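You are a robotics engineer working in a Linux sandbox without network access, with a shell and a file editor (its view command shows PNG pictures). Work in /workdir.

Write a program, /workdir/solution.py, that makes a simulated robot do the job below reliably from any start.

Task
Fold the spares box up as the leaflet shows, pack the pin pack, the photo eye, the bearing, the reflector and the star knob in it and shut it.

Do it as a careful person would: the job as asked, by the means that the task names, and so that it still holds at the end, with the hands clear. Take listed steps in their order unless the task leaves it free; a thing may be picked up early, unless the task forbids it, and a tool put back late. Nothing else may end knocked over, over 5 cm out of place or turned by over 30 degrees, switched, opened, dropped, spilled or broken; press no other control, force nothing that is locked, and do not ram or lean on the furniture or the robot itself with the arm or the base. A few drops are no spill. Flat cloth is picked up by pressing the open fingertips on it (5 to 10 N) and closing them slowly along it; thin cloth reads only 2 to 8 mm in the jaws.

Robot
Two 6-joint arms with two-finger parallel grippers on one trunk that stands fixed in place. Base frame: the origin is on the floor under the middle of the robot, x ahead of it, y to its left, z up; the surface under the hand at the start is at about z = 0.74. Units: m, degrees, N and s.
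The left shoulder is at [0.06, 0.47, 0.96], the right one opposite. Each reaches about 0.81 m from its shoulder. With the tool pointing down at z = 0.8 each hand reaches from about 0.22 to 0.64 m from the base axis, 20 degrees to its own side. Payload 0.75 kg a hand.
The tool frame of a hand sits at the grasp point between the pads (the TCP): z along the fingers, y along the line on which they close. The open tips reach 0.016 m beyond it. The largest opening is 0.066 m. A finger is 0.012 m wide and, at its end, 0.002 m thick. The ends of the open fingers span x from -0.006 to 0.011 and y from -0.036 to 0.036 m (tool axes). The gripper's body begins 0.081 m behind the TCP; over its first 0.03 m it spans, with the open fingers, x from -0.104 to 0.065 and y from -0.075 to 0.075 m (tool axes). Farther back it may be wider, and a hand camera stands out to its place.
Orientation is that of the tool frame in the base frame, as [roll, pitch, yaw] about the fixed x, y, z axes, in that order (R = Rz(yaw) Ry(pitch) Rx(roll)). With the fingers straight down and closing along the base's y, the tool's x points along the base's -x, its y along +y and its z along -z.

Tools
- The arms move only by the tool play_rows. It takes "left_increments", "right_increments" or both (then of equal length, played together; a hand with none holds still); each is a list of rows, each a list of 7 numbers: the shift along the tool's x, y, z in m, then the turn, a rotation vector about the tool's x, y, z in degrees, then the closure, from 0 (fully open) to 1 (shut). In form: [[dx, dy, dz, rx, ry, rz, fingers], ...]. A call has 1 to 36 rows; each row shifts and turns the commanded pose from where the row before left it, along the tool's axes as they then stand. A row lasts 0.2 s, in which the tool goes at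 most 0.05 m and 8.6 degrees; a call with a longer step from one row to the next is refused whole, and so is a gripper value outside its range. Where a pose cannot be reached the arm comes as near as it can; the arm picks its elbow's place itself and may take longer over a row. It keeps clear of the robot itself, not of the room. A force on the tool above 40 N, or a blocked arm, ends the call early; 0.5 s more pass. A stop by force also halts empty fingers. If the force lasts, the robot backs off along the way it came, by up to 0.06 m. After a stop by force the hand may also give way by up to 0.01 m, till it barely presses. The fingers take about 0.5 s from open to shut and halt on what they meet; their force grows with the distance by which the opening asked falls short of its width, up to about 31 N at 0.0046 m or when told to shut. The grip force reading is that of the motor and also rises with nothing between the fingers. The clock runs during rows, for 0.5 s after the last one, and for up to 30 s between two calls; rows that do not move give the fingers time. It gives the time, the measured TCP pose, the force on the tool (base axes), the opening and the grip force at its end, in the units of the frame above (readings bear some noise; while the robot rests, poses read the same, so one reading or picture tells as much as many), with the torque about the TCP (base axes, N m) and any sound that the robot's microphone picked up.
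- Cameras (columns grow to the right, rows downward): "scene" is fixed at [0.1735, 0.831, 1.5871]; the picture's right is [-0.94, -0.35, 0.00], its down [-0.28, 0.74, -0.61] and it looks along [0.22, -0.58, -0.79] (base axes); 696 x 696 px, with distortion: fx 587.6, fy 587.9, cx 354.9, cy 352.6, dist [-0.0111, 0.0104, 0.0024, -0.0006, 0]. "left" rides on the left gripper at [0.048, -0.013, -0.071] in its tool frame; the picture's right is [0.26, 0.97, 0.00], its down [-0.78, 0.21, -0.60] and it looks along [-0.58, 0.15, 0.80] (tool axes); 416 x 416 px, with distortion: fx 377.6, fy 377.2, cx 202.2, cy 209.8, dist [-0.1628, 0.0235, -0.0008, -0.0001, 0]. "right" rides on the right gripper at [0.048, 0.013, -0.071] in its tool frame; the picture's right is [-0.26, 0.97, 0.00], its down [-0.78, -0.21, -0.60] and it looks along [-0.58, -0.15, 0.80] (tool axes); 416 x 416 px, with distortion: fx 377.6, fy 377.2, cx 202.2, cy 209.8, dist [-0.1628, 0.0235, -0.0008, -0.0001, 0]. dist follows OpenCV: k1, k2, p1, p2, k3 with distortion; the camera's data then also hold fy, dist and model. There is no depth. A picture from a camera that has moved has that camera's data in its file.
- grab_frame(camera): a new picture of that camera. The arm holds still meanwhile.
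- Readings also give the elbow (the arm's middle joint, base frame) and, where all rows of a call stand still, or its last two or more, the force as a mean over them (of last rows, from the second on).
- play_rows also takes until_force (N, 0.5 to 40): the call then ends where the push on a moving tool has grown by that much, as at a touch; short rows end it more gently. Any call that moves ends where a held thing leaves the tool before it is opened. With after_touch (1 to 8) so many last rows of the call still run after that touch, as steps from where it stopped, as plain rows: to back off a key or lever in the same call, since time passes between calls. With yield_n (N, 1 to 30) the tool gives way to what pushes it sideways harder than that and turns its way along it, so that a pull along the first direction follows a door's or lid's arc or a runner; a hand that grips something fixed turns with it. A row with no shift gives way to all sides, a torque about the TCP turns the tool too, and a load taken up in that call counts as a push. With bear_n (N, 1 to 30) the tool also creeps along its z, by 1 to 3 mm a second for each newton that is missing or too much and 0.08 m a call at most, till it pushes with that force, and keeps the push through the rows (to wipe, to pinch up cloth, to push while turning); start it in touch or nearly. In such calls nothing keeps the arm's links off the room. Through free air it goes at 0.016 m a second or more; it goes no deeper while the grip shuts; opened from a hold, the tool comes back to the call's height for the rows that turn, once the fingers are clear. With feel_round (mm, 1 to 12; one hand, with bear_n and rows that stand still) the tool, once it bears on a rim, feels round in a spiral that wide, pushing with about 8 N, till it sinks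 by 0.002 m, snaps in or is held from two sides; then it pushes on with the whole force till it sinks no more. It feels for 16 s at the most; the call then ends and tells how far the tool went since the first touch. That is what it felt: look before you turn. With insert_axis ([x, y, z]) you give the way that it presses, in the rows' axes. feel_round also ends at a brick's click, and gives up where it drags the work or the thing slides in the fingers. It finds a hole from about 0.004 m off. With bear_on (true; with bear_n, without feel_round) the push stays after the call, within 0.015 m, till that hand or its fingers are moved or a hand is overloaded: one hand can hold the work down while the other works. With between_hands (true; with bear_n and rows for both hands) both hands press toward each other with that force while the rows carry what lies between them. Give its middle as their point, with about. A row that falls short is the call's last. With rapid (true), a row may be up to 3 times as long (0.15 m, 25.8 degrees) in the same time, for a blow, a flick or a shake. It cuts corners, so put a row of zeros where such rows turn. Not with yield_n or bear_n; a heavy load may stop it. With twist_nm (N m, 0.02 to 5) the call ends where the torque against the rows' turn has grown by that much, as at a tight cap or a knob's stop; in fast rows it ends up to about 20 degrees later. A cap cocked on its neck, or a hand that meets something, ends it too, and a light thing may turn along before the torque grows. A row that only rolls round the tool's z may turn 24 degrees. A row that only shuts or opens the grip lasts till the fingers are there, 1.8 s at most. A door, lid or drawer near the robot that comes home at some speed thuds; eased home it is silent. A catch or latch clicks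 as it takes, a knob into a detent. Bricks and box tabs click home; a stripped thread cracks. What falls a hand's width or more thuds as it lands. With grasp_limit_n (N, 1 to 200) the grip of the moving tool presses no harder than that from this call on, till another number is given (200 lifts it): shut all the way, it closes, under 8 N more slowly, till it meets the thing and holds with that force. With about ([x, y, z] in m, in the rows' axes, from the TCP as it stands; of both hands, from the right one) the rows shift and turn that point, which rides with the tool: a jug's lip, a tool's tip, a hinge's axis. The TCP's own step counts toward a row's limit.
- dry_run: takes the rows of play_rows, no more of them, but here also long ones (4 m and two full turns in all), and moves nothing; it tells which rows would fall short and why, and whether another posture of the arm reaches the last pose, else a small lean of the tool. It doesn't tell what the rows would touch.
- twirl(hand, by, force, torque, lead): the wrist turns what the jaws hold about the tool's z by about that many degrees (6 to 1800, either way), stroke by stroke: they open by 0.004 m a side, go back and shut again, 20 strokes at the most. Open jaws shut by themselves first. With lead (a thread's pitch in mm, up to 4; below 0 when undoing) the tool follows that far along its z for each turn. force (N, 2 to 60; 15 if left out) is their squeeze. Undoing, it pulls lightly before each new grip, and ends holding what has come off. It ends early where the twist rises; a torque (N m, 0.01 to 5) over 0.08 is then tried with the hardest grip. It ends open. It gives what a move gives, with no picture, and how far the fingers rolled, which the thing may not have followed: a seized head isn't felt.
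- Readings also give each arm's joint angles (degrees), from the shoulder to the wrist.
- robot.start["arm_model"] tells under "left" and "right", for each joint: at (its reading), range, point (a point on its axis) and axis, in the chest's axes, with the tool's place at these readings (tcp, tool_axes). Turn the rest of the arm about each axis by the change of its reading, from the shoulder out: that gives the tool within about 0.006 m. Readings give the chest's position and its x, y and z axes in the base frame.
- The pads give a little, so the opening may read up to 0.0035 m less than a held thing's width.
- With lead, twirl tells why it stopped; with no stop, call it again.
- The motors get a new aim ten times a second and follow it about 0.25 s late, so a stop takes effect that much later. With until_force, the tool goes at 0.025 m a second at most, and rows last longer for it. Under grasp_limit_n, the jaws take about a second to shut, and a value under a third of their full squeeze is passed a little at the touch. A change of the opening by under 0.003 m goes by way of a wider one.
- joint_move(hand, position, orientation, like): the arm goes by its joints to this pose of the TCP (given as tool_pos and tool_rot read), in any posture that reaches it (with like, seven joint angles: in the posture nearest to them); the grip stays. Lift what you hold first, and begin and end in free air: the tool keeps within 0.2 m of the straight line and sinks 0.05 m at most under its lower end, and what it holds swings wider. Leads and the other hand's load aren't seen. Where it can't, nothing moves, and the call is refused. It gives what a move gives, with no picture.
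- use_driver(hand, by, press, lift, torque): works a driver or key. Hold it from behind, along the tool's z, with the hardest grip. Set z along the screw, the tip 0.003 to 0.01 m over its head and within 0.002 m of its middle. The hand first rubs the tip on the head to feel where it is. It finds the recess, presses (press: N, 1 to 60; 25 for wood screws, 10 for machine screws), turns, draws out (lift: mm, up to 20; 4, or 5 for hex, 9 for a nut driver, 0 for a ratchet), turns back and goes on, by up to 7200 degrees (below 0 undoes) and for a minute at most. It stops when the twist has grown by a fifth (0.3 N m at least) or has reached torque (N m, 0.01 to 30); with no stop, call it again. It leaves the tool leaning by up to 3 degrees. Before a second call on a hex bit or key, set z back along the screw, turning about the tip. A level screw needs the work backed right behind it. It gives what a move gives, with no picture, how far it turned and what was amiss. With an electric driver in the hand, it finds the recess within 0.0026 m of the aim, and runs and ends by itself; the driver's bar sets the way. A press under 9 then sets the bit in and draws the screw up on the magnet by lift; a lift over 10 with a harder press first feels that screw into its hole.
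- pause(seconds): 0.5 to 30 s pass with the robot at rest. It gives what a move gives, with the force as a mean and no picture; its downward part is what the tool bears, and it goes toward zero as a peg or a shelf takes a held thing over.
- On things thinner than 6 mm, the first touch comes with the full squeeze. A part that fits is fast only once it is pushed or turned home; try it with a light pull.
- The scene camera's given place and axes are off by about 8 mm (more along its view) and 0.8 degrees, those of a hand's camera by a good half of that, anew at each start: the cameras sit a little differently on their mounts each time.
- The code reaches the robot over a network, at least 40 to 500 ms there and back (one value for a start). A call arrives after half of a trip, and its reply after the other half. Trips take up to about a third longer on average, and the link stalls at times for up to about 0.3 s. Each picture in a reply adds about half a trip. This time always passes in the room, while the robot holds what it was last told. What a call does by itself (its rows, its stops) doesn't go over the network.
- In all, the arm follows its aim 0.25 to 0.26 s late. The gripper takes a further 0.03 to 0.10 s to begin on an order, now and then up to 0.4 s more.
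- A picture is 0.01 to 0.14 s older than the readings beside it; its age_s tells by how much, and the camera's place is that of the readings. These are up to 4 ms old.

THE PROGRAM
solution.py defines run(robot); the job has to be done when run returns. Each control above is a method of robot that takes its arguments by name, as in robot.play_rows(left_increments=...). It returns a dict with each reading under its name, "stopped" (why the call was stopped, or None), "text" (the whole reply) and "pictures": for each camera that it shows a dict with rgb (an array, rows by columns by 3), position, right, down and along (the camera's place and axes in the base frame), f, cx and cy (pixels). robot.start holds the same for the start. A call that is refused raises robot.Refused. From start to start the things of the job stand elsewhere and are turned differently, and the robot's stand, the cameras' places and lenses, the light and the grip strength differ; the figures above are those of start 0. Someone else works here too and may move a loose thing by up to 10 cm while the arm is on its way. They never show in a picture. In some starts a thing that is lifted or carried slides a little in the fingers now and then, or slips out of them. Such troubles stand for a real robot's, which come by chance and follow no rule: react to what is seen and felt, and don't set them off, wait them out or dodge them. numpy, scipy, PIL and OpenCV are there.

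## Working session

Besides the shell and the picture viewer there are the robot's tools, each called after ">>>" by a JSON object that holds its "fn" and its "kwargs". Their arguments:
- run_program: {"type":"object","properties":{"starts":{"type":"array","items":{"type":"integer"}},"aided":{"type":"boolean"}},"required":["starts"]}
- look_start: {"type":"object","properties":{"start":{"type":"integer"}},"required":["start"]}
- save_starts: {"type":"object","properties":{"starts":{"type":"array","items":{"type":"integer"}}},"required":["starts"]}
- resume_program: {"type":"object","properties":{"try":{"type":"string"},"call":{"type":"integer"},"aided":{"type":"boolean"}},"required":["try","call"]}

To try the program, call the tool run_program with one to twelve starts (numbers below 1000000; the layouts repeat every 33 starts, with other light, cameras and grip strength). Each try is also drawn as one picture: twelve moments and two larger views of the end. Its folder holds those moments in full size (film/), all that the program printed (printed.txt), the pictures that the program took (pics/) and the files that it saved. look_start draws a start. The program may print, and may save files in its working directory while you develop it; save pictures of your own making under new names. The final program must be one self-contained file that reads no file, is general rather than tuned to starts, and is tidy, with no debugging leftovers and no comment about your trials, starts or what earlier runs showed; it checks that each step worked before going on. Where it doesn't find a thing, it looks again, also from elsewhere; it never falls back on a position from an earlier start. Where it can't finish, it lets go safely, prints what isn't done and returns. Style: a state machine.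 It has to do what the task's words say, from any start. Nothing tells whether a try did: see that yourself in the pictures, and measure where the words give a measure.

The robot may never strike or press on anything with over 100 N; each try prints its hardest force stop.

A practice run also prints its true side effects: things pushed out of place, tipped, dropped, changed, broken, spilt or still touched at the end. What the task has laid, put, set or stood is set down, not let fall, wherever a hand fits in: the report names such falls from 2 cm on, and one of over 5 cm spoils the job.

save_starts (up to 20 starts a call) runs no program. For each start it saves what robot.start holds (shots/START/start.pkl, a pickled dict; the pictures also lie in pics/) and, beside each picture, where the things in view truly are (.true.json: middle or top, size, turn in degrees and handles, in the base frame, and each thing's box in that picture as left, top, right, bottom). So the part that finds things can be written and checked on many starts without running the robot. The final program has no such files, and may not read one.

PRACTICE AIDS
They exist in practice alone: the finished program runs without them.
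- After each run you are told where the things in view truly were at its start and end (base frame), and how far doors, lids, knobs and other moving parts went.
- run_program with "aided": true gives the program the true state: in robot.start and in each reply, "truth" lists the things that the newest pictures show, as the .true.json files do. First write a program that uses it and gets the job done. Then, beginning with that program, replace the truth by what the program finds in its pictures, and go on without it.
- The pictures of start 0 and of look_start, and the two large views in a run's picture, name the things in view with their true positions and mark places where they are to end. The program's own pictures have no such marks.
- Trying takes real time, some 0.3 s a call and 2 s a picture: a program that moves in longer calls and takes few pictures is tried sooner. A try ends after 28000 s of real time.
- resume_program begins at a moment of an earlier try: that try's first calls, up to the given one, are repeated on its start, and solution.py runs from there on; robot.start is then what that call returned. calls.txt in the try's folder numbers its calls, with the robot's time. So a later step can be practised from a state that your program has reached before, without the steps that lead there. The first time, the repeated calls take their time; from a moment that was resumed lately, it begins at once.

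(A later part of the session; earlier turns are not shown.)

>>> {"fn": "run_program", "kwargs": {"starts": [35,36,37,39,40,41,42,43,44,45,46,47], "aided": true}}

```text
start 35: the program ran to its end; ended at 1490 s after 629 calls; force stops 1, the hardest at 40 N; side effects: none; picture: runs/067_start35/film.png
truly, at the start (base frame, m): spares box middle [0.368, 0.387, 0.741], turned -2.0 degrees; pin pack middle [0.563, -0.045, 0.751], turned 57.0 degrees; spares box inside top [0.368, 0.388, 0.743], turned -2.0 degrees; photo eye middle [0.362, -0.099, 0.75], turned 10.0 degrees; bearing middle [0.375, 0.086, 0.748], turned 12.0 degrees; reflector middle [0.52, 0.165, 0.748], turned 9.0 degrees; star knob middle [0.475, 0.026, 0.752], turned 130.0 degrees; spares box front wall middle [0.364, 0.285, 0.741], turned to -0.0 degrees (shut 90.0, open 0.0); spares box wall top middle [0.363, 0.259, 0.741], turned to -0.0 degrees (shut 90.0, open 0.0); spares box right side middle [0.477, 0.383, 0.741], turned to 0.0 degrees (shut 90.0, open 0.0); spares box right front ear middle [0.473, 0.278, 0.741], turned to -0.0 degrees (shut 90.0, open 0.0); spares box inner wall middle [0.363, 0.234, 0.741], turned to 0.0 degrees (shut 90.0, open 0.0); spares box left side middle [0.259, 0.39, 0.741], turned to -0.0 degrees (shut 90.0, open 0.0); spares box left front ear middle [0.255, 0.286, 0.741], turned to -0.0 degrees (shut 90.0, open 0.0); spares box back wall middle [0.372, 0.488, 0.741], turned to -0.0 degrees (shut 90.0, open 0.0); spares box right back ear middle [0.48, 0.484, 0.741], turned to 0.0 degrees (shut 90.0, open 0.0)
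truly, at the end (base frame, m): spares box middle [0.379, -0.017, 0.741], turned 0.0 degrees; pin pack middle [0.323, -0.026, 0.754], turned 89.0 degrees; spares box inside top [0.379, -0.015, 0.743], turned 0.0 degrees; photo eye middle [0.367, -0.031, 0.753], turned 90.0 degrees; bearing middle [0.418, -0.052, 0.751], turned 44.0 degrees; reflector middle [0.426, 0.009, 0.751], turned -90.0 degrees; star knob middle [0.373, 0.019, 0.755], turned 171.0 degrees; spares box wall top middle [0.379, -0.093, 0.787], turned to 80.5 degrees (shut 90.0, open 0.0); spares box front wall middle [0.379, -0.096, 0.764], turned to 89.4 degrees (shut 90.0, open 0.0); spares box inner wall middle [0.379, -0.089, 0.765], turned to 98.4 degrees (shut 90.0, open 0.0); spares box left side middle [0.293, -0.017, 0.764], turned to 91.2 degrees (shut 90.0, open 0.0); spares box left lid wing middle [0.299, -0.013, 0.767], turned to 97.2 degrees (shut 90.0, open 0.0); spares box lid middle [0.379, -0.011, 0.784], turned to 93.4 degrees (shut 90.0, open 0.0); spares box right front ear middle [0.437, -0.092, 0.764], turned to 89.6 degrees (shut 90.0, open 0.0); spares box left back ear middle [0.318, 0.054, 0.763], turned to 100.6 degrees (shut 90.0, open 0.0); spares box back wall middle [0.379, 0.063, 0.764], turned to 88.6 degrees (shut 90.0, open 0.0)
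truly, parts that move: spares box front wall turns from 90 (shut) to 0 (open) degrees: -0 at the start, -0.1 to 90 on the way, 89.4 at the end; spares box wall top turns from 90 (shut) to 0 (open) degrees: -0 at the start, -0.1 to 98.1 on the way, 80.5 at the end; spares box right side turns from 90 (shut) to 0 (open) degrees: 0 at the start, 0 to 151.5 on the way, 89.9 at the end; spares box right front ear turns from 90 (shut) to 0 (open) degrees: -0 at the start, -47.5 to 151 on the way, 89.6 at the end; spares box inner wall turns from 90 (shut) to 0 (open) degrees: 0 at the start, 0 to 109.8 on the way, 98.4 at the end; spares box left side turns from 90 (shut) to 0 (open) degrees: -0 at the start, -0 to 157.2 on the way, 91.2 at the end; spares box left front ear turns from 90 (shut) to 0 (open) degrees: -0 at the start, -67.1 to 150.3 on the way, 89.6 at the end; spares box back wall turns from 90 (shut) to 0 (open) degrees: -0 at the start, -0.7 to 91 on the way, 88.6 at the end
#21 matching the hands to the cameras: the right camera does not see the box well
#629 The box is folded, packed and shut.
END #629 t=1489 real 1998s cpu 79s None {'survey': 1, 'calibrate': 3, 'make_room': 1, 'fold_sides': 10, 'clear_stand': 4, 'fold_front_ears': 6, 'lift_front': 2, 'roll_front': 2, 'fold_back_ears': 3, 'crease_lid': 15, 'raise_back': 3, 'pack': 6, 'shut': 1}

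start 36: the program ran to its end; ended at 1210 s after 611 calls; force stops 2, the hardest at 40 N; side effects: none; picture: runs/067_start36/film.png
truly, at the start (base frame, m): spares box middle [0.397, 0.281, 0.741], turned -20.0 degrees; pin pack middle [0.423, -0.139, 0.751], turned -86.0 degrees; spares box inside top [0.398, 0.283, 0.743], turned -20.0 degrees; photo eye middle [0.506, -0.061, 0.75], turned -136.0 degrees; bearing middle [0.578, -0.204, 0.748], turned 11.0 degrees; reflector middle [0.572, 0.019, 0.748], turned -24.0 degrees; star knob middle [0.427, 0.003, 0.752], turned -128.0 degrees; spares box front wall middle [0.362, 0.186, 0.741], turned to -0.0 degrees (shut 90.0, open 0.0); spares box wall top middle [0.354, 0.161, 0.741], turned to -0.0 degrees (shut 90.0, open 0.0); spares box inner wall middle [0.345, 0.138, 0.741], turned to 0.0 degrees (shut 90.0, open 0.0); spares box left front ear middle [0.259, 0.221, 0.741], turned to -0.0 degrees (shut 90.0, open 0.0); spares box right front ear middle [0.464, 0.146, 0.741], turned to -0.0 degrees (shut 90.0, open 0.0); spares box left side middle [0.295, 0.319, 0.741], turned to 0.0 degrees (shut 90.0, open 0.0); spares box right side middle [0.5, 0.244, 0.741], turned to 0.0 degrees (shut 90.0, open 0.0); spares box back wall middle [0.432, 0.377, 0.741], turned to -0.0 degrees (shut 90.0, open 0.0); spares box left back ear middle [0.33, 0.414, 0.741], turned to 0.0 degrees (shut 90.0, open 0.0)
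truly, at the end (base frame, m): spares box middle [0.374, -0.014, 0.741], turned 2.0 degrees; pin pack middle [0.325, -0.014, 0.754], turned -91.0 degrees; spares box inside top [0.374, -0.012, 0.743], turned 2.0 degrees; photo eye middle [0.369, -0.039, 0.753], turned -89.0 degrees; bearing middle [0.578, -0.204, 0.748], turned 11.0 degrees; reflector middle [0.561, 0.622, 0.748], turned 16.0 degrees; star knob middle [0.491, -0.304, 0.752], turned -158.0 degrees; spares box left lid wing middle [0.289, 0.136, 0.84], turned to 95.3 degrees (shut 90.0, open 0.0); spares box wall top middle [0.376, -0.09, 0.787], turned to 80.3 degrees (shut 90.0, open 0.0); spares box lid flap middle [0.368, 0.197, 0.898], turned to 51.7 degrees (shut 90.0, open 0.0); spares box front wall middle [0.376, -0.093, 0.764], turned to 89.5 degrees (shut 90.0, open 0.0); spares box inner wall middle [0.376, -0.086, 0.765], turned to 98.6 degrees (shut 90.0, open 0.0); spares box left side middle [0.288, -0.016, 0.764], turned to 91.1 degrees (shut 90.0, open 0.0); spares box lid middle [0.37, 0.149, 0.826], turned to 4.2 degrees (shut 90.0, open 0.0); spares box left back ear middle [0.311, 0.055, 0.763], turned to 100.7 degrees (shut 90.0, open 0.0); spares box back wall middle [0.371, 0.082, 0.757], turned to 42.7 degrees (shut 90.0, open 0.0)
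truly, parts that move: spares box front wall turns from 90 (shut) to 0 (open) degrees: -0 at the start, -0.2 to 90.2 on the way, 89.5 at the end; spares box wall top turns from 90 (shut) to 0 (open) degrees: -0 at the start, -0.1 to 97.1 on the way, 80.3 at the end; spares box inner wall turns from 90 (shut) to 0 (open) degrees: 0 at the start, 0 to 109.4 on the way, 98.6 at the end; spares box left front ear turns from 90 (shut) to 0 (open) degrees: -0 at the start, -58.1 to 147.8 on the way, 89.6 at the end; spares box right front ear turns from 90 (shut) to 0 (open) degrees: -0 at the start, -39.6 to 150.2 on the way, 89.6 at the end; spares box left side turns from 90 (shut) to 0 (open) degrees: 0 at the start, 0 to 154.4 on the way, 91.1 at the end; spares box right side turns from 90 (shut) to 0 (open) degrees: 0 at the start, 0 to 149.5 on the way, 90.2 at the end; spares box back wall turns from 90 (shut) to 0 (open) degrees: -0 at the start, -0.3 to 91 on the way, 42.7 at the end
#80 folding up the sides: stopped in row 2 (left hand): the force on the tool passed its limit at 40 N (the readin
#505 packing the parts: the photo eye is not where it was
#520 packing the parts: a part is not to be found
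#535 packing the parts: a part is not to be found
#550 packing the parts: a part is not to be found
#565 packing the parts: a part is not to be found
#580 packing the parts: a part is not to be found
#595 packing the parts: a part is not to be found
#610 packing the parts: a part is not to be found
#610 Not done: packing the parts, shutting the lid.
END #611 t=1210 real 1686s cpu 99s pack {'survey': 1, 'calibrate': 2, 'make_room': 1, 'fold_sides': 12, 'clear_stand': 3, 'fold_front_ears': 6, 'lift_front': 2, 'roll_front': 2, 'fold_back_ears': 3, 'crease_lid': 12, 'raise_back': 3, 'pack': 9}

start 37: the program ran to its end; ended at 1062 s after 527 calls; force stops 1, the hardest at 40 N; side effects: none; picture: runs/067_start37/film.png
truly, at the start (base frame, m): spares box middle [0.376, 0.266, 0.741], turned -20.0 degrees; pin pack middle [0.409, -0.298, 0.751], turned 103.0 degrees; spares box inside top [0.376, 0.267, 0.743], turned -20.0 degrees; photo eye middle [0.289, 0.007, 0.75], turned -153.0 degrees; bearing middle [0.549, -0.149, 0.748], turned -130.0 degrees; reflector middle [0.356, -0.171, 0.748], turned -69.0 degrees; star knob middle [0.423, -0.037, 0.752], turned 49.0 degrees; spares box wall top middle [0.331, 0.146, 0.741], turned to -0.0 degrees (shut 90.0, open 0.0); spares box inner wall middle [0.323, 0.122, 0.741], turned to 0.0 degrees (shut 90.0, open 0.0); spares box front wall middle [0.34, 0.17, 0.741], turned to -0.0 degrees (shut 90.0, open 0.0); spares box left front ear middle [0.237, 0.206, 0.741], turned to -0.0 degrees (shut 90.0, open 0.0); spares box right front ear middle [0.442, 0.13, 0.741], turned to -0.0 degrees (shut 90.0, open 0.0); spares box left side middle [0.273, 0.304, 0.741], turned to 0.0 degrees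 (shut 90.0, open 0.0); spares box right side middle [0.478, 0.228, 0.741], turned to 0.0 degrees (shut 90.0, open 0.0); spares box back wall middle [0.411, 0.361, 0.741], turned to -0.0 degrees (shut 90.0, open 0.0); spares box left back ear middle [0.308, 0.398, 0.741], turned to 0.0 degrees (shut 90.0, open 0.0)
truly, at the end (base frame, m): spares box middle [0.384, -0.004, 0.741], turned -1.0 degrees; pin pack middle [0.409, -0.298, 0.751], turned 103.0 degrees; spares box inside top [0.384, -0.002, 0.743], turned -1.0 degrees; photo eye middle [0.481, -0.221, 0.75], turned 31.0 degrees; bearing middle [0.549, -0.149, 0.748], turned -130.0 degrees; reflector middle [0.51, -0.29, 0.748], turned -158.0 degrees; star knob middle [0.32, -0.25, 0.752], turned 22.0 degrees; spares box left lid wing middle [0.305, 0.148, 0.841], turned to 95.2 degrees (shut 90.0, open 0.0); spares box wall top middle [0.383, -0.08, 0.787], turned to 79.7 degrees (shut 90.0, open 0.0); spares box front wall middle [0.383, -0.083, 0.764], turned to 89.5 degrees (shut 90.0, open 0.0); spares box inner wall middle [0.383, -0.076, 0.766], turned to 99.3 degrees (shut 90.0, open 0.0); spares box lid flap middle [0.387, 0.206, 0.899], turned to 49.3 degrees (shut 90.0, open 0.0); spares box left side middle [0.298, -0.003, 0.764], turned to 91.5 degrees (shut 90.0, open 0.0); spares box lid middle [0.386, 0.158, 0.827], turned to 4.1 degrees (shut 90.0, open 0.0); spares box left back ear middle [0.324, 0.068, 0.763], turned to 100.8 degrees (shut 90.0, open 0.0); spares box back wall middle [0.385, 0.092, 0.757], turned to 43.2 degrees (shut 90.0, open 0.0)
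truly, parts that move: spares box wall top turns from 90 (shut) to 0 (open) degrees: -0 at the start, -0.1 to 97.9 on the way, 79.7 at the end; spares box inner wall turns from 90 (shut) to 0 (open) degrees: 0 at the start, 0 to 109.7 on the way, 99.3 at the end; spares box front wall turns from 90 (shut) to 0 (open) degrees: -0 at the start, -0.2 to 90.3 on the way, 89.5 at the end; spares box left front ear turns from 90 (shut) to 0 (open) degrees: -0 at the start, -55.2 to 146.2 on the way, 89.6 at the end; spares box right front ear turns from 90 (shut) to 0 (open) degrees: -0 at the start, -58.2 to 154.6 on the way, 89.6 at the end; spares box left side turns from 90 (shut) to 0 (open) degrees: 0 at the start, 0 to 153.5 on the way, 91.5 at the end; spares box right side turns from 90 (shut) to 0 (open) degrees: 0 at the start, 0 to 154.6 on the way, 90.5 at the end; spares box back wall turns from 90 (shut) to 0 (open) degrees: -0 at the start, -0.2 to 91 on the way, 43.2 at the end
#148 making room for the folded box: stopped in row 3 (right hand): the held thing left the tool
#526 Not done: packing the parts, shutting the lid.
END #527 t=1062 real 1610s cpu 73s pack {'survey': 1, 'calibrate': 2, 'make_room': 1, 'fold_sides': 10, 'clear_stand': 4, 'fold_front_ears': 6, 'lift_front': 2, 'roll_front': 4, 'fold_back_ears': 3, 'crease_lid': 12, 'raise_back': 3, 'pack': 17}

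start 39: the program ran to its end; ended at 1531 s after 698 calls; force stops 1, the hardest at 40 N; side effects: none; picture: runs/067_start39/film.png
truly, at the start (base frame, m): spares box middle [0.335, 0.202, 0.741], turned 12.0 degrees; pin pack middle [0.364, -0.047, 0.751], turned -42.0 degrees; spares box inside top [0.335, 0.204, 0.743], turned 12.0 degrees; photo eye middle [0.297, -0.21, 0.75], turned -80.0 degrees; bearing middle [0.461, -0.095, 0.748], turned 41.0 degrees; reflector middle [0.551, -0.054, 0.748], turned -83.0 degrees; star knob middle [0.436, -0.239, 0.752], turned 146.0 degrees; spares box front wall middle [0.357, 0.102, 0.741], turned to -0.0 degrees (shut 90.0, open 0.0); spares box wall top middle [0.363, 0.077, 0.741], turned to -0.0 degrees (shut 90.0, open 0.0); spares box left side middle [0.229, 0.178, 0.741], turned to 0.0 degrees (shut 90.0, open 0.0); spares box left front ear middle [0.251, 0.077, 0.741], turned to -0.0 degrees (shut 90.0, open 0.0); spares box inner wall middle [0.368, 0.052, 0.741], turned to 0.0 degrees (shut 90.0, open 0.0); spares box right side middle [0.442, 0.225, 0.741], turned to 0.0 degrees (shut 90.0, open 0.0); spares box back wall middle [0.313, 0.301, 0.741], turned to -0.0 degrees (shut 90.0, open 0.0); spares box right front ear middle [0.464, 0.124, 0.741], turned to -0.0 degrees (shut 90.0, open 0.0); spares box left back ear middle [0.207, 0.277, 0.741], turned to 0.0 degrees (shut 90.0, open 0.0)
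truly, at the end (base frame, m): spares box middle [0.399, -0.001, 0.741], turned 1.0 degrees; spares box inside top [0.399, 0.001, 0.743], turned 1.0 degrees; photo eye middle [0.389, -0.02, 0.753], turned -99.0 degrees; reflector middle [0.447, 0.03, 0.751], turned -88.0 degrees; star knob middle [0.393, 0.034, 0.755], turned -154.0 degrees; spares box wall top middle [0.401, -0.077, 0.787], turned to 80.6 degrees (shut 90.0, open 0.0); spares box left front ear middle [0.344, -0.078, 0.764], turned to 89.6 degrees (shut 90.0, open 0.0); spares box front wall middle [0.401, -0.08, 0.764], turned to 89.4 degrees (shut 90.0, open 0.0); spares box inner wall middle [0.401, -0.073, 0.765], turned to 98.4 degrees (shut 90.0, open 0.0); spares box lid flap middle [0.401, -0.069, 0.763], turned to 86.4 degrees (shut 90.0, open 0.0)
truly, parts that move: spares box front wall turns from 90 (shut) to 0 (open) degrees: -0 at the start, -0.2 to 90 on the way, 89.4 at the end; spares box wall top turns from 90 (shut) to 0 (open) degrees: -0 at the start, -0.1 to 96.7 on the way, 80.6 at the end; spares box left side turns from 90 (shut) to 0 (open) degrees: 0 at the start, 0 to 149.1 on the way, 90.4 at the end; spares box left front ear turns from 90 (shut) to 0 (open) degrees: -0 at the start, -38.8 to 143.4 on the way, 89.6 at the end; spares box inner wall turns from 90 (shut) to 0 (open) degrees: 0 at the start, 0 to 109.5 on the way, 98.4 at the end; spares box right side turns from 90 (shut) to 0 (open) degrees: 0 at the start, 0 to 149 on the way, 89.9 at the end; spares box back wall turns from 90 (shut) to 0 (open) degrees: -0 at the start, -0.3 to 91 on the way, 88.5 at the end; spares box right front ear turns from 90 (shut) to 0 (open) degrees: -0 at the start, -38.5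 to 156.2 on the way, 89.6 at the end
#698 The box is folded, packed and shut.
END #698 t=1531 real 2239s cpu 103s None {'survey': 1, 'calibrate': 2, 'make_room': 2, 'fold_sides': 15, 'clear_stand': 1, 'fold_front_ears': 7, 'lift_front': 2, 'roll_front': 2, 'fold_back_ears': 3, 'crease_lid': 19, 'raise_back': 4, 'pack': 6, 'shut': 1}

start 40: the program ran to its end; ended at 839 s after 381 calls; force stops 3, the hardest at 46 N; side effects: none; picture: runs/067_start40/film.png
truly, at the start (base frame, m): spares box middle [0.463, 0.306, 0.741], turned 20.0 degrees; pin pack middle [0.358, 0.054, 0.751], turned 65.0 degrees; spares box inside top [0.463, 0.308, 0.743], turned 20.0 degrees; photo eye middle [0.53, -0.134, 0.75], turned 162.0 degrees; bearing middle [0.476, -0.002, 0.748], turned 134.0 degrees; reflector middle [0.552, 0.105, 0.748], turned 156.0 degrees; star knob middle [0.447, -0.08, 0.752], turned -62.0 degrees; spares box left side middle [0.36, 0.27, 0.741], turned to 0.0 degrees (shut 90.0, open 0.0); spares box left back ear middle [0.327, 0.365, 0.741], turned to 0.0 degrees (shut 90.0, open 0.0); spares box left front ear middle [0.396, 0.172, 0.741], turned to -0.0 degrees (shut 90.0, open 0.0); spares box back wall middle [0.429, 0.402, 0.741], turned to -0.0 degrees (shut 90.0, open 0.0); spares box front wall middle [0.498, 0.211, 0.741], turned to -0.0 degrees (shut 90.0, open 0.0); spares box wall top middle [0.506, 0.186, 0.741], turned to -0.0 degrees (shut 90.0, open 0.0); spares box left lid wing middle [0.302, 0.463, 0.741], turned to 0.0 degrees (shut 90.0, open 0.0); spares box inner wall middle [0.515, 0.162, 0.741], turned to 0.0 degrees (shut 90.0, open 0.0); spares box lid middle [0.397, 0.493, 0.741], turned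 to 0.0 degrees (shut 90.0, open 0.0)
truly, at the end (base frame, m): spares box middle [0.392, 0.007, 0.742], turned 3.0 degrees; pin pack middle [0.427, -0.208, 0.751], turned 32.0 degrees; spares box inside top [0.392, 0.009, 0.743], turned 3.0 degrees; photo eye middle [0.504, -0.33, 0.75], turned -163.0 degrees; bearing middle [0.326, -0.193, 0.748], turned 127.0 degrees; reflector middle [0.59, 0.58, 0.748], turned -163.0 degrees; star knob middle [0.483, -0.258, 0.752], turned -81.0 degrees; spares box left front ear middle [0.337, -0.071, 0.764], turned to 89.6 degrees (shut 90.0, open 0.0); spares box left lid wing middle [0.284, 0.204, 0.742], turned to 0.1 degrees (shut 90.0, open 0.0); spares box wall top middle [0.395, -0.069, 0.787], turned to 78.1 degrees (shut 90.0, open 0.0); spares box left back ear middle [0.291, 0.102, 0.764], turned to -22.3 degrees (shut 90.0, open 0.0); spares box front wall middle [0.395, -0.072, 0.764], turned to 89.5 degrees (shut 90.0, open 0.0); spares box inner wall middle [0.395, -0.065, 0.766], turned to 100.8 degrees (shut 90.0, open 0.0); spares box left side middle [0.305, 0.004, 0.764], turned to 90.0 degrees (shut 90.0, open 0.0); spares box right front ear middle [0.453, -0.066, 0.764], turned to 89.6 degrees (shut 90.0, open 0.0); spares box lid middle [0.383, 0.205, 0.741], turned to 0.0 degrees (shut 90.0, open 0.0)
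truly, parts that move: spares box left side turns from 90 (shut) to 0 (open) degrees: 0 at the start, 0 to 150.9 on the way, 90 at the end; spares box left back ear turns from 90 (shut) to 0 (open) degrees: 0 at the start, -45.9 to 0.6 on the way, -22.3 at the end; spares box left front ear turns from 90 (shut) to 0 (open) degrees: -0 at the start, -46 to 146.6 on the way, 89.6 at the end; spares box back wall turns from 90 (shut) to 0 (open) degrees: -0 at the start, -0 to 0.3 on the way, -0 at the end; spares box front wall turns from 90 (shut) to 0 (open) degrees: -0 at the start, -0 to 90 on the way, 89.5 at the end; spares box wall top turns from 90 (shut) to 0 (open) degrees: -0 at the start, -0.1 to 97.4 on the way, 78.1 at the end; spares box left lid wing turns from 90 (shut) to 0 (open) degrees: 0 at the start, 0 to 0.2 on the way, 0.1 at the end; spares box inner wall turns from 90 (shut) to 0 (open) degrees: 0 at the start, -0.1 to 109.4 on the way, 100.8 at the end
#375 Not done: rolling the front wall in, folding in the back ears, creasing the wings and the flap, raising the ba
END #381 t=839 real 1293s cpu 63s roll_front {'survey': 1, 'calibrate': 2, 'make_room': 2, 'fold_sides': 17, 'clear_stand': 5, 'fold_front_ears': 5, 'lift_front': 1, 'roll_front': 5}

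start 41: the program ran to its end; ended at 1508 s after 683 calls; force stops 1, the hardest at 40 N; side effects: none; picture: runs/067_start41/film.png
truly, at the start (base frame, m): spares box middle [0.416, 0.326, 0.741], turned -1.0 degrees; pin pack middle [0.518, -0.13, 0.751], turned -27.0 degrees; spares box inside top [0.416, 0.327, 0.743], turned -1.0 degrees; photo eye middle [0.273, -0.093, 0.75], turned -100.0 degrees; bearing middle [0.495, 0.024, 0.748], turned 135.0 degrees; reflector middle [0.583, 0.039, 0.748], turned -77.0 degrees; star knob middle [0.406, -0.022, 0.752], turned -34.0 degrees; spares box left front ear middle [0.304, 0.224, 0.741], turned to -0.0 degrees (shut 90.0, open 0.0); spares box front wall middle [0.413, 0.224, 0.741], turned to -0.0 degrees (shut 90.0, open 0.0); spares box wall top middle [0.413, 0.198, 0.741], turned to -0.0 degrees (shut 90.0, open 0.0); spares box left side middle [0.307, 0.328, 0.741], turned to 0.0 degrees (shut 90.0, open 0.0); spares box inner wall middle [0.412, 0.172, 0.741], turned to 0.0 degrees (shut 90.0, open 0.0); spares box right front ear middle [0.522, 0.219, 0.741], turned to -0.0 degrees (shut 90.0, open 0.0); spares box left back ear middle [0.309, 0.429, 0.741], turned to 0.0 degrees (shut 90.0, open 0.0); spares box back wall middle [0.418, 0.427, 0.741], turned to -0.0 degrees (shut 90.0, open 0.0); spares box right side middle [0.525, 0.323, 0.741], turned to 0.0 degrees (shut 90.0, open 0.0)
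truly, at the end (base frame, m): spares box middle [0.391, -0.007, 0.741], turned 1.0 degrees; pin pack middle [0.337, -0.01, 0.754], turned 90.0 degrees; spares box inside top [0.391, -0.006, 0.743], turned 1.0 degrees; photo eye middle [0.382, -0.033, 0.753], turned -91.0 degrees; bearing middle [0.432, -0.037, 0.751], turned 175.0 degrees; reflector middle [0.438, 0.025, 0.751], turned -89.0 degrees; star knob middle [0.388, 0.026, 0.755], turned -27.0 degrees; inert cartridge middle [0.311, -0.735, 0.754], turned 3.0 degrees; inert cartridge middle [0.345, -0.735, 0.754], turned 3.0 degrees; inert cartridge middle [0.277, -0.735, 0.754], turned 3.0 degrees; inert cartridge middle [0.379, -0.735, 0.754], turned 3.0 degrees; inert cartridge middle [0.413, -0.735, 0.754], turned 3.0 degrees; grooved rubber pad middle [0.345, -0.735, 0.745], turned -90.0 degrees; pierced side plate middle [0.5, -0.79, 0.825], turned 0.0 degrees; pierced side plate middle [0.55, -0.79, 0.825], turned 0.0 degrees; slotted plate stand middle [0.525, -0.79, 0.754], turned -90.0 degrees
truly, parts that move: spares box left front ear turns from 90 (shut) to 0 (open) degrees: -0 at the start, -40 to 150.5 on the way, 89.6 at the end; spares box front wall turns from 90 (shut) to 0 (open) degrees: -0 at the start, -0.2 to 90 on the way, 89.4 at the end; spares box wall top turns from 90 (shut) to 0 (open) degrees: -0 at the start, -0.1 to 97.3 on the way, 80.8 at the end; spares box left side turns from 90 (shut) to 0 (open) degrees: 0 at the start, 0 to 149.4 on the way, 90.7 at the end; spares box inner wall turns from 90 (shut) to 0 (open) degrees: 0 at the start, 0 to 109.5 on the way, 98.2 at the end; spares box right front ear turns from 90 (shut) to 0 (open) degrees: -0 at the start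, -44.9 to 153.9 on the way, 89.8 at the end; spares box left back ear turns from 90 (shut) to 0 (open) degrees: 0 at the start, -39.9 to 172 on the way, 95.1 at the end; spares box back wall turns from 90 (shut) to 0 (open) degrees: -0 at the start, -0.3 to 91 on the way, 83.5 at the end
#635 packing the parts: there is no way to move the pin pack
#639 packing the parts: there is no way to move the pin pack
#672 shutting the lid: the box is not as it was
#679 shutting the lid: the box is not as it was
#683 Not done: shutting the lid.
END #683 t=1507 real 2193s cpu 121s shut {'survey': 1, 'calibrate': 2, 'make_room': 1, 'fold_sides': 17, 'clear_stand': 4, 'fold_front_ears': 6, 'lift_front': 2, 'roll_front': 2, 'fold_back_ears': 3, 'crease_lid': 12, 'raise_back': 3, 'pack': 10, 'shut': 4}

start 42: the program ran to its end; ended at 1384 s after 589 calls; force stops 1, the hardest at 40 N; side effects: none; picture: runs/067_start42/film.png
truly, at the start (base frame, m): spares box middle [0.413, 0.278, 0.741], turned 33.0 degrees; pin pack middle [0.576, 0.044, 0.751], turned -67.0 degrees; spares box inside top [0.412, 0.28, 0.743], turned 33.0 degrees; photo eye middle [0.584, -0.082, 0.75], turned 4.0 degrees; bearing middle [0.47, -0.212, 0.748], turned 121.0 degrees; reflector middle [0.382, -0.074, 0.748], turned 55.0 degrees; star knob middle [0.302, 0.014, 0.752], turned -14.0 degrees; spares box left side middle [0.321, 0.22, 0.741], turned to 0.0 degrees (shut 90.0, open 0.0); spares box left front ear middle [0.377, 0.132, 0.741], turned to -0.0 degrees (shut 90.0, open 0.0); spares box left back ear middle [0.267, 0.305, 0.741], turned to 0.0 degrees (shut 90.0, open 0.0); spares box front wall middle [0.468, 0.193, 0.741], turned to -0.0 degrees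 (shut 90.0, open 0.0); spares box wall top middle [0.482, 0.171, 0.741], turned to -0.0 degrees (shut 90.0, open 0.0); spares box inner wall middle [0.495, 0.149, 0.741], turned to 0.0 degrees (shut 90.0, open 0.0); spares box back wall middle [0.358, 0.364, 0.741], turned to -0.0 degrees (shut 90.0, open 0.0); spares box left lid wing middle [0.221, 0.394, 0.741], turned to 0.0 degrees (shut 90.0, open 0.0); spares box right side middle [0.505, 0.337, 0.741], turned to 0.0 degrees (shut 90.0, open 0.0)
truly, at the end (base frame, m): spares box middle [0.378, -0.006, 0.741], turned 5.0 degrees; pin pack middle [0.324, -0.012, 0.754], turned -82.0 degrees; spares box inside top [0.377, -0.004, 0.743], turned 5.0 degrees; bearing middle [0.421, -0.027, 0.751], turned -175.0 degrees; reflector middle [0.421, 0.029, 0.751], turned 96.0 degrees; star knob middle [0.371, 0.029, 0.755], turned -12.0 degrees; spares box left front ear middle [0.327, -0.086, 0.764], turned to 89.6 degrees (shut 90.0, open 0.0); spares box wall top middle [0.385, -0.081, 0.787], turned to 80.7 degrees (shut 90.0, open 0.0); spares box front wall middle [0.385, -0.085, 0.764], turned to 89.4 degrees (shut 90.0, open 0.0); spares box left side middle [0.292, -0.013, 0.764], turned to 90.9 degrees (shut 90.0, open 0.0); spares box inner wall middle [0.384, -0.077, 0.765], turned to 98.3 degrees (shut 90.0, open 0.0); spares box left lid wing middle [0.298, -0.009, 0.766], turned to 96.7 degrees (shut 90.0, open 0.0); spares box left back ear middle [0.31, 0.059, 0.764], turned to 100.8 degrees (shut 90.0, open 0.0); spares box lid middle [0.377, 0.0, 0.783], turned to 93.7 degrees (shut 90.0, open 0.0); spares box back wall middle [0.37, 0.074, 0.764], turned to 88.7 degrees (shut 90.0, open 0.0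); spares box right side middle [0.464, 0.002, 0.764], turned to 89.9 degrees (shut 90.0, open 0.0)
truly, parts that move: spares box left side turns from 90 (shut) to 0 (open) degrees: 0 at the start, 0 to 153.2 on the way, 90.9 at the end; spares box left front ear turns from 90 (shut) to 0 (open) degrees: -0 at the start, -53.8 to 149.1 on the way, 89.6 at the end; spares box left back ear turns from 90 (shut) to 0 (open) degrees: 0 at the start, -53.8 to 172 on the way, 100.8 at the end; spares box front wall turns from 90 (shut) to 0 (open) degrees: -0 at the start, -0.2 to 89.9 on the way, 89.4 at the end; spares box wall top turns from 90 (shut) to 0 (open) degrees: -0 at the start, -0.1 to 97.1 on the way, 80.7 at the end; spares box inner wall turns from 90 (shut) to 0 (open) degrees: 0 at the start, -0.4 to 109.1 on the way, 98.3 at the end; spares box back wall turns from 90 (shut) to 0 (open) degrees: -0 at the start, -0.3 to 91 on the way, 88.7 at the end; spares box left lid wing turns from 90 (shut) to 0 (open) degrees: 0 at the start, 0 to 164.8 on the way, 96.7 at the end
#589 The box is folded, packed and shut.
END #589 t=1383 real 1878s cpu 75s None {'survey': 1, 'calibrate': 2, 'make_room': 1, 'fold_sides': 13, 'clear_stand': 4, 'fold_front_ears': 4, 'lift_front': 4, 'roll_front': 2, 'fold_back_ears': 3, 'crease_lid': 10, 'raise_back': 3, 'pack': 6, 'shut': 1}

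start 43: the program ran to its end; ended at 438 s after 239 calls; force stops 0; side effects: none; picture: runs/067_start43/film.png
truly, at the start (base frame, m): spares box middle [0.405, 0.284, 0.741], turned 56.0 degrees; pin pack middle [0.302, 0.092, 0.751], turned -173.0 degrees; spares box inside top [0.404, 0.285, 0.743], turned 56.0 degrees; photo eye middle [0.432, -0.182, 0.75], turned -62.0 degrees; bearing middle [0.612, -0.069, 0.748], turned 176.0 degrees; reflector middle [0.299, 0.006, 0.748], turned 99.0 degrees; star knob middle [0.461, -0.096, 0.752], turned -143.0 degrees; spares box left side middle [0.343, 0.194, 0.741], turned to 0.0 degrees (shut 90.0, open 0.0); spares box left back ear middle [0.26, 0.251, 0.741], turned to 0.0 degrees (shut 90.0, open 0.0); spares box left front ear middle [0.43, 0.135, 0.741], turned to -0.0 degrees (shut 90.0, open 0.0); spares box back wall middle [0.321, 0.341, 0.741], turned to -0.0 degrees (shut 90.0, open 0.0); spares box front wall middle [0.489, 0.226, 0.741], turned to -0.0 degrees (shut 90.0, open 0.0); spares box wall top middle [0.511, 0.212, 0.741], turned to -0.0 degrees (shut 90.0, open 0.0); spares box inner wall middle [0.532, 0.197, 0.741], turned to 0.0 degrees (shut 90.0, open 0.0); spares box right side middle [0.467, 0.374, 0.741], turned to -0.0 degrees (shut 90.0, open 0.0); spares box left lid wing middle [0.183, 0.316, 0.741], turned to 0.0 degrees (shut 90.0, open 0.0)
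truly, at the end (base frame, m): spares box middle [0.397, 0.284, 0.741], turned 55.0 degrees; pin pack middle [0.34, -0.254, 0.751], turned -142.0 degrees; spares box inside top [0.395, 0.285, 0.743], turned 55.0 degrees; photo eye middle [0.461, -0.231, 0.75], turned -149.0 degrees; bearing middle [0.612, -0.069, 0.748], turned 176.0 degrees; reflector middle [0.299, 0.006, 0.748], turned 99.0 degrees; star knob middle [0.461, -0.096, 0.752], turned -143.0 degrees; spares box left lid wing middle [0.175, 0.317, 0.742], turned to 0.0 degrees (shut 90.0, open 0.0); spares box left back ear middle [0.26, 0.262, 0.764], turned to -21.6 degrees (shut 90.0, open 0.0); spares box lid middle [0.234, 0.397, 0.742], turned to -0.0 degrees (shut 90.0, open 0.0); spares box lid flap middle [0.158, 0.449, 0.741], turned to -0.0 degrees (shut 90.0, open 0.0); spares box left side middle [0.347, 0.213, 0.764], turned to 88.7 degrees (shut 90.0, open 0.0); spares box back wall middle [0.313, 0.342, 0.742], turned to 0.0 degrees (shut 90.0, open 0.0); spares box right lid wing middle [0.288, 0.48, 0.742], turned to 0.0 degrees (shut 90.0, open 0.0); spares box left front ear middle [0.426, 0.146, 0.764], turned to -21.6 degrees (shut 90.0, open 0.0); spares box right back ear middle [0.369, 0.42, 0.764], turned to -20.3 degrees (shut 90.0, open 0.0)
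truly, parts that move: spares box left side turns from 90 (shut) to 0 (open) degrees: 0 at the start, 0 to 150.8 on the way, 88.7 at the end; spares box left back ear turns from 90 (shut) to 0 (open) degrees: 0 at the start, -45.4 to 0.1 on the way, -21.6 at the end; spares box left front ear turns from 90 (shut) to 0 (open) degrees: -0 at the start, -45.4 to -0 on the way, -21.6 at the end; spares box back wall turns from 90 (shut) to 0 (open) degrees: -0 at the start, -0 to 0.2 on the way, 0 at the end; spares box front wall turns from 90 (shut) to 0 (open) degrees: -0 at the start, -0 to 0.4 on the way, 0.3 at the end; spares box wall top turns from 90 (shut) to 0 (open) degrees: -0 at the start, -0 to -0 on the way, -0 at the end; spares box inner wall turns from 90 (shut) to 0 (open) degrees: 0 at the start, 0 to 0 on the way, -0 at the end; spares box right side turns from 90 (shut) to 0 (open) degrees: -0 at the start, -0 to 150.3 on the way, 89.2 at the end
#238 Not done: folding in the front ears, lifting the front wall, rolling the front wall in, folding in the back ea
END #239 t=438 real 715s cpu 41s fold_front_ears {'survey': 1, 'calibrate': 2, 'make_room': 1, 'fold_sides': 10, 'clear_stand': 9, 'fold_front_ears': 15}

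start 44: the program ran to its end; ended at 893 s after 450 calls; force stops 3, the hardest at 47 N; side effects: none; picture: runs/067_start44/film.png
truly, at the start (base frame, m): spares box middle [0.34, 0.233, 0.741], turned 7.0 degrees; pin pack middle [0.343, -0.052, 0.751], turned 172.0 degrees; spares box inside top [0.34, 0.235, 0.743], turned 7.0 degrees; photo eye middle [0.372, -0.308, 0.75], turned 64.0 degrees; bearing middle [0.594, -0.253, 0.748], turned 72.0 degrees; reflector middle [0.337, -0.169, 0.748], turned -147.0 degrees; star knob middle [0.467, 0.023, 0.752], turned -123.0 degrees; spares box left front ear middle [0.245, 0.116, 0.741], turned to -0.0 degrees (shut 90.0, open 0.0); spares box wall top middle [0.356, 0.107, 0.741], turned to -0.0 degrees (shut 90.0, open 0.0); spares box front wall middle [0.353, 0.132, 0.741], turned to -0.0 degrees (shut 90.0, open 0.0); spares box inner wall middle [0.359, 0.082, 0.741], turned to 0.0 degrees (shut 90.0, open 0.0); spares box left side middle [0.232, 0.22, 0.741], turned to 0.0 degrees (shut 90.0, open 0.0); spares box right front ear middle [0.461, 0.144, 0.741], turned to -0.0 degrees (shut 90.0, open 0.0); spares box left back ear middle [0.219, 0.32, 0.741], turned to 0.0 degrees (shut 90.0, open 0.0); spares box right side middle [0.448, 0.247, 0.741], turned to 0.0 degrees (shut 90.0, open 0.0); spares box back wall middle [0.327, 0.334, 0.741], turned to -0.0 degrees (shut 90.0, open 0.0)
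truly, at the end (base frame, m): spares box middle [0.386, 0.001, 0.742], turned 5.0 degrees; pin pack middle [0.468, -0.222, 0.751], turned -149.0 degrees; spares box inside top [0.386, 0.003, 0.743], turned 5.0 degrees; photo eye middle [0.372, -0.308, 0.75], turned 64.0 degrees; bearing middle [0.594, -0.253, 0.748], turned 72.0 degrees; reflector middle [0.439, -0.376, 0.748], turned -166.0 degrees; star knob middle [0.496, -0.291, 0.752], turned -152.0 degrees; spares box left lid wing middle [0.271, 0.194, 0.742], turned to 0.0 degrees (shut 90.0, open 0.0); spares box left back ear middle [0.286, 0.094, 0.764], turned to -12.7 degrees (shut 90.0, open 0.0); spares box left front ear middle [0.334, -0.079, 0.764], turned to 89.6 degrees (shut 90.0, open 0.0); spares box wall top middle [0.392, -0.074, 0.787], turned to 79.5 degrees (shut 90.0, open 0.0); spares box front wall middle [0.392, -0.078, 0.764], turned to 89.5 degrees (shut 90.0, open 0.0); spares box left side middle [0.299, -0.005, 0.764], turned to 89.4 degrees (shut 90.0, open 0.0); spares box inner wall middle [0.392, -0.071, 0.766], turned to 99.4 degrees (shut 90.0, open 0.0); spares box lid middle [0.37, 0.199, 0.741], turned to 0.0 degrees (shut 90.0, open 0.0); spares box lid flap middle [0.363, 0.291, 0.742], turned to 0.0 degrees (shut 90.0, open 0.0)
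truly, parts that move: spares box left front ear turns from 90 (shut) to 0 (open) degrees: -0 at the start, -27.9 to 149.1 on the way, 89.6 at the end; spares box wall top turns from 90 (shut) to 0 (open) degrees: -0 at the start, -0.1 to 97.4 on the way, 79.5 at the end; spares box front wall turns from 90 (shut) to 0 (open) degrees: -0 at the start, -0.2 to 90 on the way, 89.5 at the end; spares box inner wall turns from 90 (shut) to 0 (open) degrees: 0 at the start, -0.1 to 109.9 on the way, 99.4 at the end; spares box left side turns from 90 (shut) to 0 (open) degrees: 0 at the start, 0 to 146 on the way, 89.4 at the end; spares box right front ear turns from 90 (shut) to 0 (open) degrees: -0 at the start, -57 to 152.3 on the way, 89.6 at the end; spares box left back ear turns from 90 (shut) to 0 (open) degrees: 0 at the start, -27.8 to 0.5 on the way, -12.7 at the end; spares box right side turns from 90 (shut) to 0 (open) degrees: 0 at the start, 0 to 154 on the way, 89.9 at the end
#368 folding in the back ears: a pose was out of reach
#383 folding in the back ears: a pose was out of reach
#398 folding in the back ears: a pose was out of reach
#413 folding in the back ears: a pose was out of reach
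#428 folding in the back ears: a pose was out of reach
#443 folding in the back ears: a pose was out of reach
#450 Not done: folding in the back ears, creasing the wings and the flap, raising the back wall, packing the parts,
END #450 t=892 real 1357s cpu 58s fold_back_ears {'survey': 1, 'calibrate': 2, 'make_room': 1, 'fold_sides': 18, 'clear_stand': 3, 'fold_front_ears': 5, 'lift_front': 2, 'roll_front': 3, 'fold_back_ears': 7}

start 45: the program ran to its end; ended at 1556 s after 731 calls; force stops 8, the hardest at 52 N; side effects: none; picture: runs/067_start45/film.png
truly, at the start (base frame, m): spares box middle [0.31, 0.341, 0.741], turned 25.0 degrees; pin pack middle [0.54, 0.111, 0.751], turned -94.0 degrees; spares box inside top [0.309, 0.342, 0.743], turned 25.0 degrees; photo eye middle [0.587, -0.012, 0.75], turned 10.0 degrees; bearing middle [0.399, 0.002, 0.748], turned -115.0 degrees; reflector middle [0.364, 0.106, 0.748], turned 176.0 degrees; star knob middle [0.484, -0.111, 0.752], turned -79.0 degrees; spares box right side middle [0.409, 0.388, 0.741], turned to 0.0 degrees (shut 90.0, open 0.0); spares box right front ear middle [0.453, 0.294, 0.741], turned to -0.0 degrees (shut 90.0, open 0.0); spares box front wall middle [0.354, 0.249, 0.741], turned to -0.0 degrees (shut 90.0, open 0.0); spares box right back ear middle [0.365, 0.479, 0.741], turned to 0.0 degrees (shut 90.0, open 0.0); spares box wall top middle [0.365, 0.226, 0.741], turned to -0.0 degrees (shut 90.0, open 0.0); spares box back wall middle [0.266, 0.433, 0.741], turned to -0.0 degrees (shut 90.0, open 0.0); spares box inner wall middle [0.376, 0.203, 0.741], turned to 0.0 degrees (shut 90.0, open 0.0); spares box left side middle [0.211, 0.294, 0.741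], turned to 0.0 degrees (shut 90.0, open 0.0); spares box left front ear middle [0.256, 0.2, 0.741], turned to -0.0 degrees (shut 90.0, open 0.0)
truly, at the end (base frame, m): spares box middle [0.397, -0.006, 0.741], turned 2.0 degrees; pin pack middle [0.344, -0.012, 0.754], turned -86.0 degrees; spares box inside top [0.397, -0.004, 0.743], turned 2.0 degrees; photo eye middle [0.388, -0.028, 0.753], turned 89.0 degrees; bearing middle [0.439, -0.039, 0.751], turned -77.0 degrees; reflector middle [0.443, 0.023, 0.751], turned -89.0 degrees; star knob middle [0.394, 0.032, 0.755], turned -28.0 degrees; spares box left front ear middle [0.341, -0.083, 0.764], turned to 89.6 degrees (shut 90.0, open 0.0); spares box wall top middle [0.399, -0.082, 0.787], turned to 80.7 degrees (shut 90.0, open 0.0); spares box left back ear middle [0.333, 0.065, 0.764], turned to 98.4 degrees (shut 90.0, open 0.0); spares box front wall middle [0.399, -0.085, 0.764], turned to 89.4 degrees (shut 90.0, open 0.0); spares box inner wall middle [0.399, -0.078, 0.765], turned to 98.2 degrees (shut 90.0, open 0.0); spares box left side middle [0.31, -0.008, 0.764], turned to 89.9 degrees (shut 90.0, open 0.0); spares box left lid wing middle [0.317, -0.004, 0.767], turned to 97.2 degrees (shut 90.0, open 0.0); spares box back wall middle [0.395, 0.074, 0.764], turned to 88.5 degrees (shut 90.0, open 0.0); spares box lid middle [0.397, 0.0, 0.784], turned to 93.5 degrees (shut 90.0, open 0.0)
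truly, parts that move: spares box right side turns from 90 (shut) to 0 (open) degrees: 0 at the start, 0 to 152.1 on the way, 89.9 at the end; spares box right front ear turns from 90 (shut) to 0 (open) degrees: -0 at the start, -50.5 to 150.7 on the way, 89.9 at the end; spares box front wall turns from 90 (shut) to 0 (open) degrees: -0 at the start, -0.2 to 90 on the way, 89.4 at the end; spares box right back ear turns from 90 (shut) to 0 (open) degrees: 0 at the start, -50.5 to 172 on the way, 98.3 at the end; spares box wall top turns from 90 (shut) to 0 (open) degrees: -0 at the start, -0.2 to 96.7 on the way, 80.7 at the end; spares box back wall turns from 90 (shut) to 0 (open) degrees: -0 at the start, -1.4 to 91 on the way, 88.5 at the end; spares box inner wall turns from 90 (shut) to 0 (open) degrees: 0 at the start, -0.1 to 109.4 on the way, 98.2 at the end; spares box left side turns from 90 (shut) to 0 (open) degrees: 0 at the start, 0 to 155.7 on the way, 89.9 at the end
#266 folding in the front ears: stopped in row 1 (right hand): the force on the tool passed its limit at 49 N (the 
#282 folding in the front ears: stopped in row 1 (right hand): the force on the tool passed its limit at 50 N (the 
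#298 folding in the front ears: stopped in row 1 (right hand): the force on the tool passed its limit at 47 N (the 
#314 folding in the front ears: stopped in row 1 (right hand): the force on the tool passed its limit at 51 N (the 
#330 folding in the front ears: stopped in row 1 (right hand): the force on the tool passed its limit at 46 N (the 
#346 folding in the front ears: stopped in row 1 (right hand): the force on the tool passed its limit at 52 N (the 
#731 The box is folded, packed and shut.
END #731 t=1556 real 2155s cpu 114s None {'survey': 1, 'calibrate': 2, 'make_room': 1, 'fold_sides': 17, 'clear_stand': 3, 'fold_front_ears': 13, 'lift_front': 2, 'roll_front': 2, 'fold_back_ears': 3, 'crease_lid': 12, 'raise_back': 3, 'pack': 6, 'shut': 1}

start 46: the program ran to its end; ended at 1411 s after 657 calls; force stops 1, the hardest at 40 N; side effects: none; picture: runs/067_start46/film.png
truly, at the start (base frame, m): spares box middle [0.393, 0.298, 0.741], turned -36.0 degrees; pin pack middle [0.318, -0.165, 0.751], turned -119.0 degrees; spares box inside top [0.394, 0.3, 0.743], turned -36.0 degrees; photo eye middle [0.442, -0.198, 0.75], turned -43.0 degrees; bearing middle [0.437, -0.085, 0.748], turned 61.0 degrees; reflector middle [0.328, -0.022, 0.748], turned -158.0 degrees; star knob middle [0.542, -0.084, 0.752], turned 96.0 degrees; spares box front wall middle [0.332, 0.216, 0.741], turned to -0.0 degrees (shut 90.0, open 0.0); spares box wall top middle [0.317, 0.196, 0.741], turned to -0.0 degrees (shut 90.0, open 0.0); spares box inner wall middle [0.302, 0.175, 0.741], turned to 0.0 degrees (shut 90.0, open 0.0); spares box right front ear middle [0.419, 0.15, 0.741], turned to -0.0 degrees (shut 90.0, open 0.0); spares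 box right side middle [0.481, 0.233, 0.741], turned to 0.0 degrees (shut 90.0, open 0.0); spares box left front ear middle [0.243, 0.279, 0.741], turned to -0.0 degrees (shut 90.0, open 0.0); spares box left side middle [0.305, 0.363, 0.741], turned to 0.0 degrees (shut 90.0, open 0.0); spares box back wall middle [0.453, 0.38, 0.741], turned to -0.0 degrees (shut 90.0, open 0.0); spares box right back ear middle [0.54, 0.315, 0.741], turned to 0.0 degrees (shut 90.0, open 0.0)
truly, at the end (base frame, m): spares box middle [0.399, -0.002, 0.741], turned 0.0 degrees; pin pack middle [0.348, -0.001, 0.754], turned -92.0 degrees; spares box inside top [0.399, 0.0, 0.743], turned 0.0 degrees; photo eye middle [0.39, -0.02, 0.753], turned 88.0 degrees; bearing middle [0.437, -0.034, 0.751], turned 134.0 degrees; reflector middle [0.44, 0.023, 0.751], turned -90.0 degrees; star knob middle [0.593, -0.008, 0.752], turned -143.0 degrees; spares box lid flap middle [0.4, 0.202, 0.902], turned to 56.7 degrees (shut 90.0, open 0.0); spares box left lid wing middle [0.319, 0.148, 0.842], turned to 95.9 degrees (shut 90.0, open 0.0); spares box lid middle [0.4, 0.159, 0.828], turned to 6.3 degrees (shut 90.0, open 0.0); spares box right lid wing middle [0.48, 0.147, 0.842], turned to 96.2 degrees (shut 90.0, open 0.0); inert cartridge middle [0.227, -0.835, 0.754], turned 3.0 degrees
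truly, parts that move: spares box front wall turns from 90 (shut) to 0 (open) degrees: -0 at the start, -0.1 to 90 on the way, 89.5 at the end; spares box wall top turns from 90 (shut) to 0 (open) degrees: -0 at the start, -0.1 to 96.6 on the way, 79.9 at the end; spares box inner wall turns from 90 (shut) to 0 (open) degrees: 0 at the start, -0.3 to 110.5 on the way, 99 at the end; spares box right front ear turns from 90 (shut) to 0 (open) degrees: -0 at the start, -33.1 to 156.9 on the way, 89.6 at the end; spares box right side turns from 90 (shut) to 0 (open) degrees: 0 at the start, 0 to 147.9 on the way, 90.4 at the end; spares box left front ear turns from 90 (shut) to 0 (open) degrees: -0 at the start, -47.7 to 159.7 on the way, 89.6 at the end; spares box left side turns from 90 (shut) to 0 (open) degrees: 0 at the start, 0 to 151.5 on the way, 90.7 at the end; spares box back wall turns from 90 (shut) to 0 (open) degrees: -0 at the start, -0.3 to 90.9 on the way, 43 at the end
#362 creasing the wings and the flap: stopped in row 2 (left hand): the force on the tool passed its limit at 40 N 
#518 packing the parts: stopped in row 3 (right hand): the held thing left the tool
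#522 packing the parts: the box is not to be seen
#594 packing the parts: stopped in row 7 (right hand): the held thing left the tool
#609 packing the parts: the star knob is not rightly in the fingers
#620 packing the parts: the star knob is not rightly in the fingers
#631 packing the parts: the star knob is not rightly in the fingers
#642 packing the parts: the star knob is not rightly in the fingers
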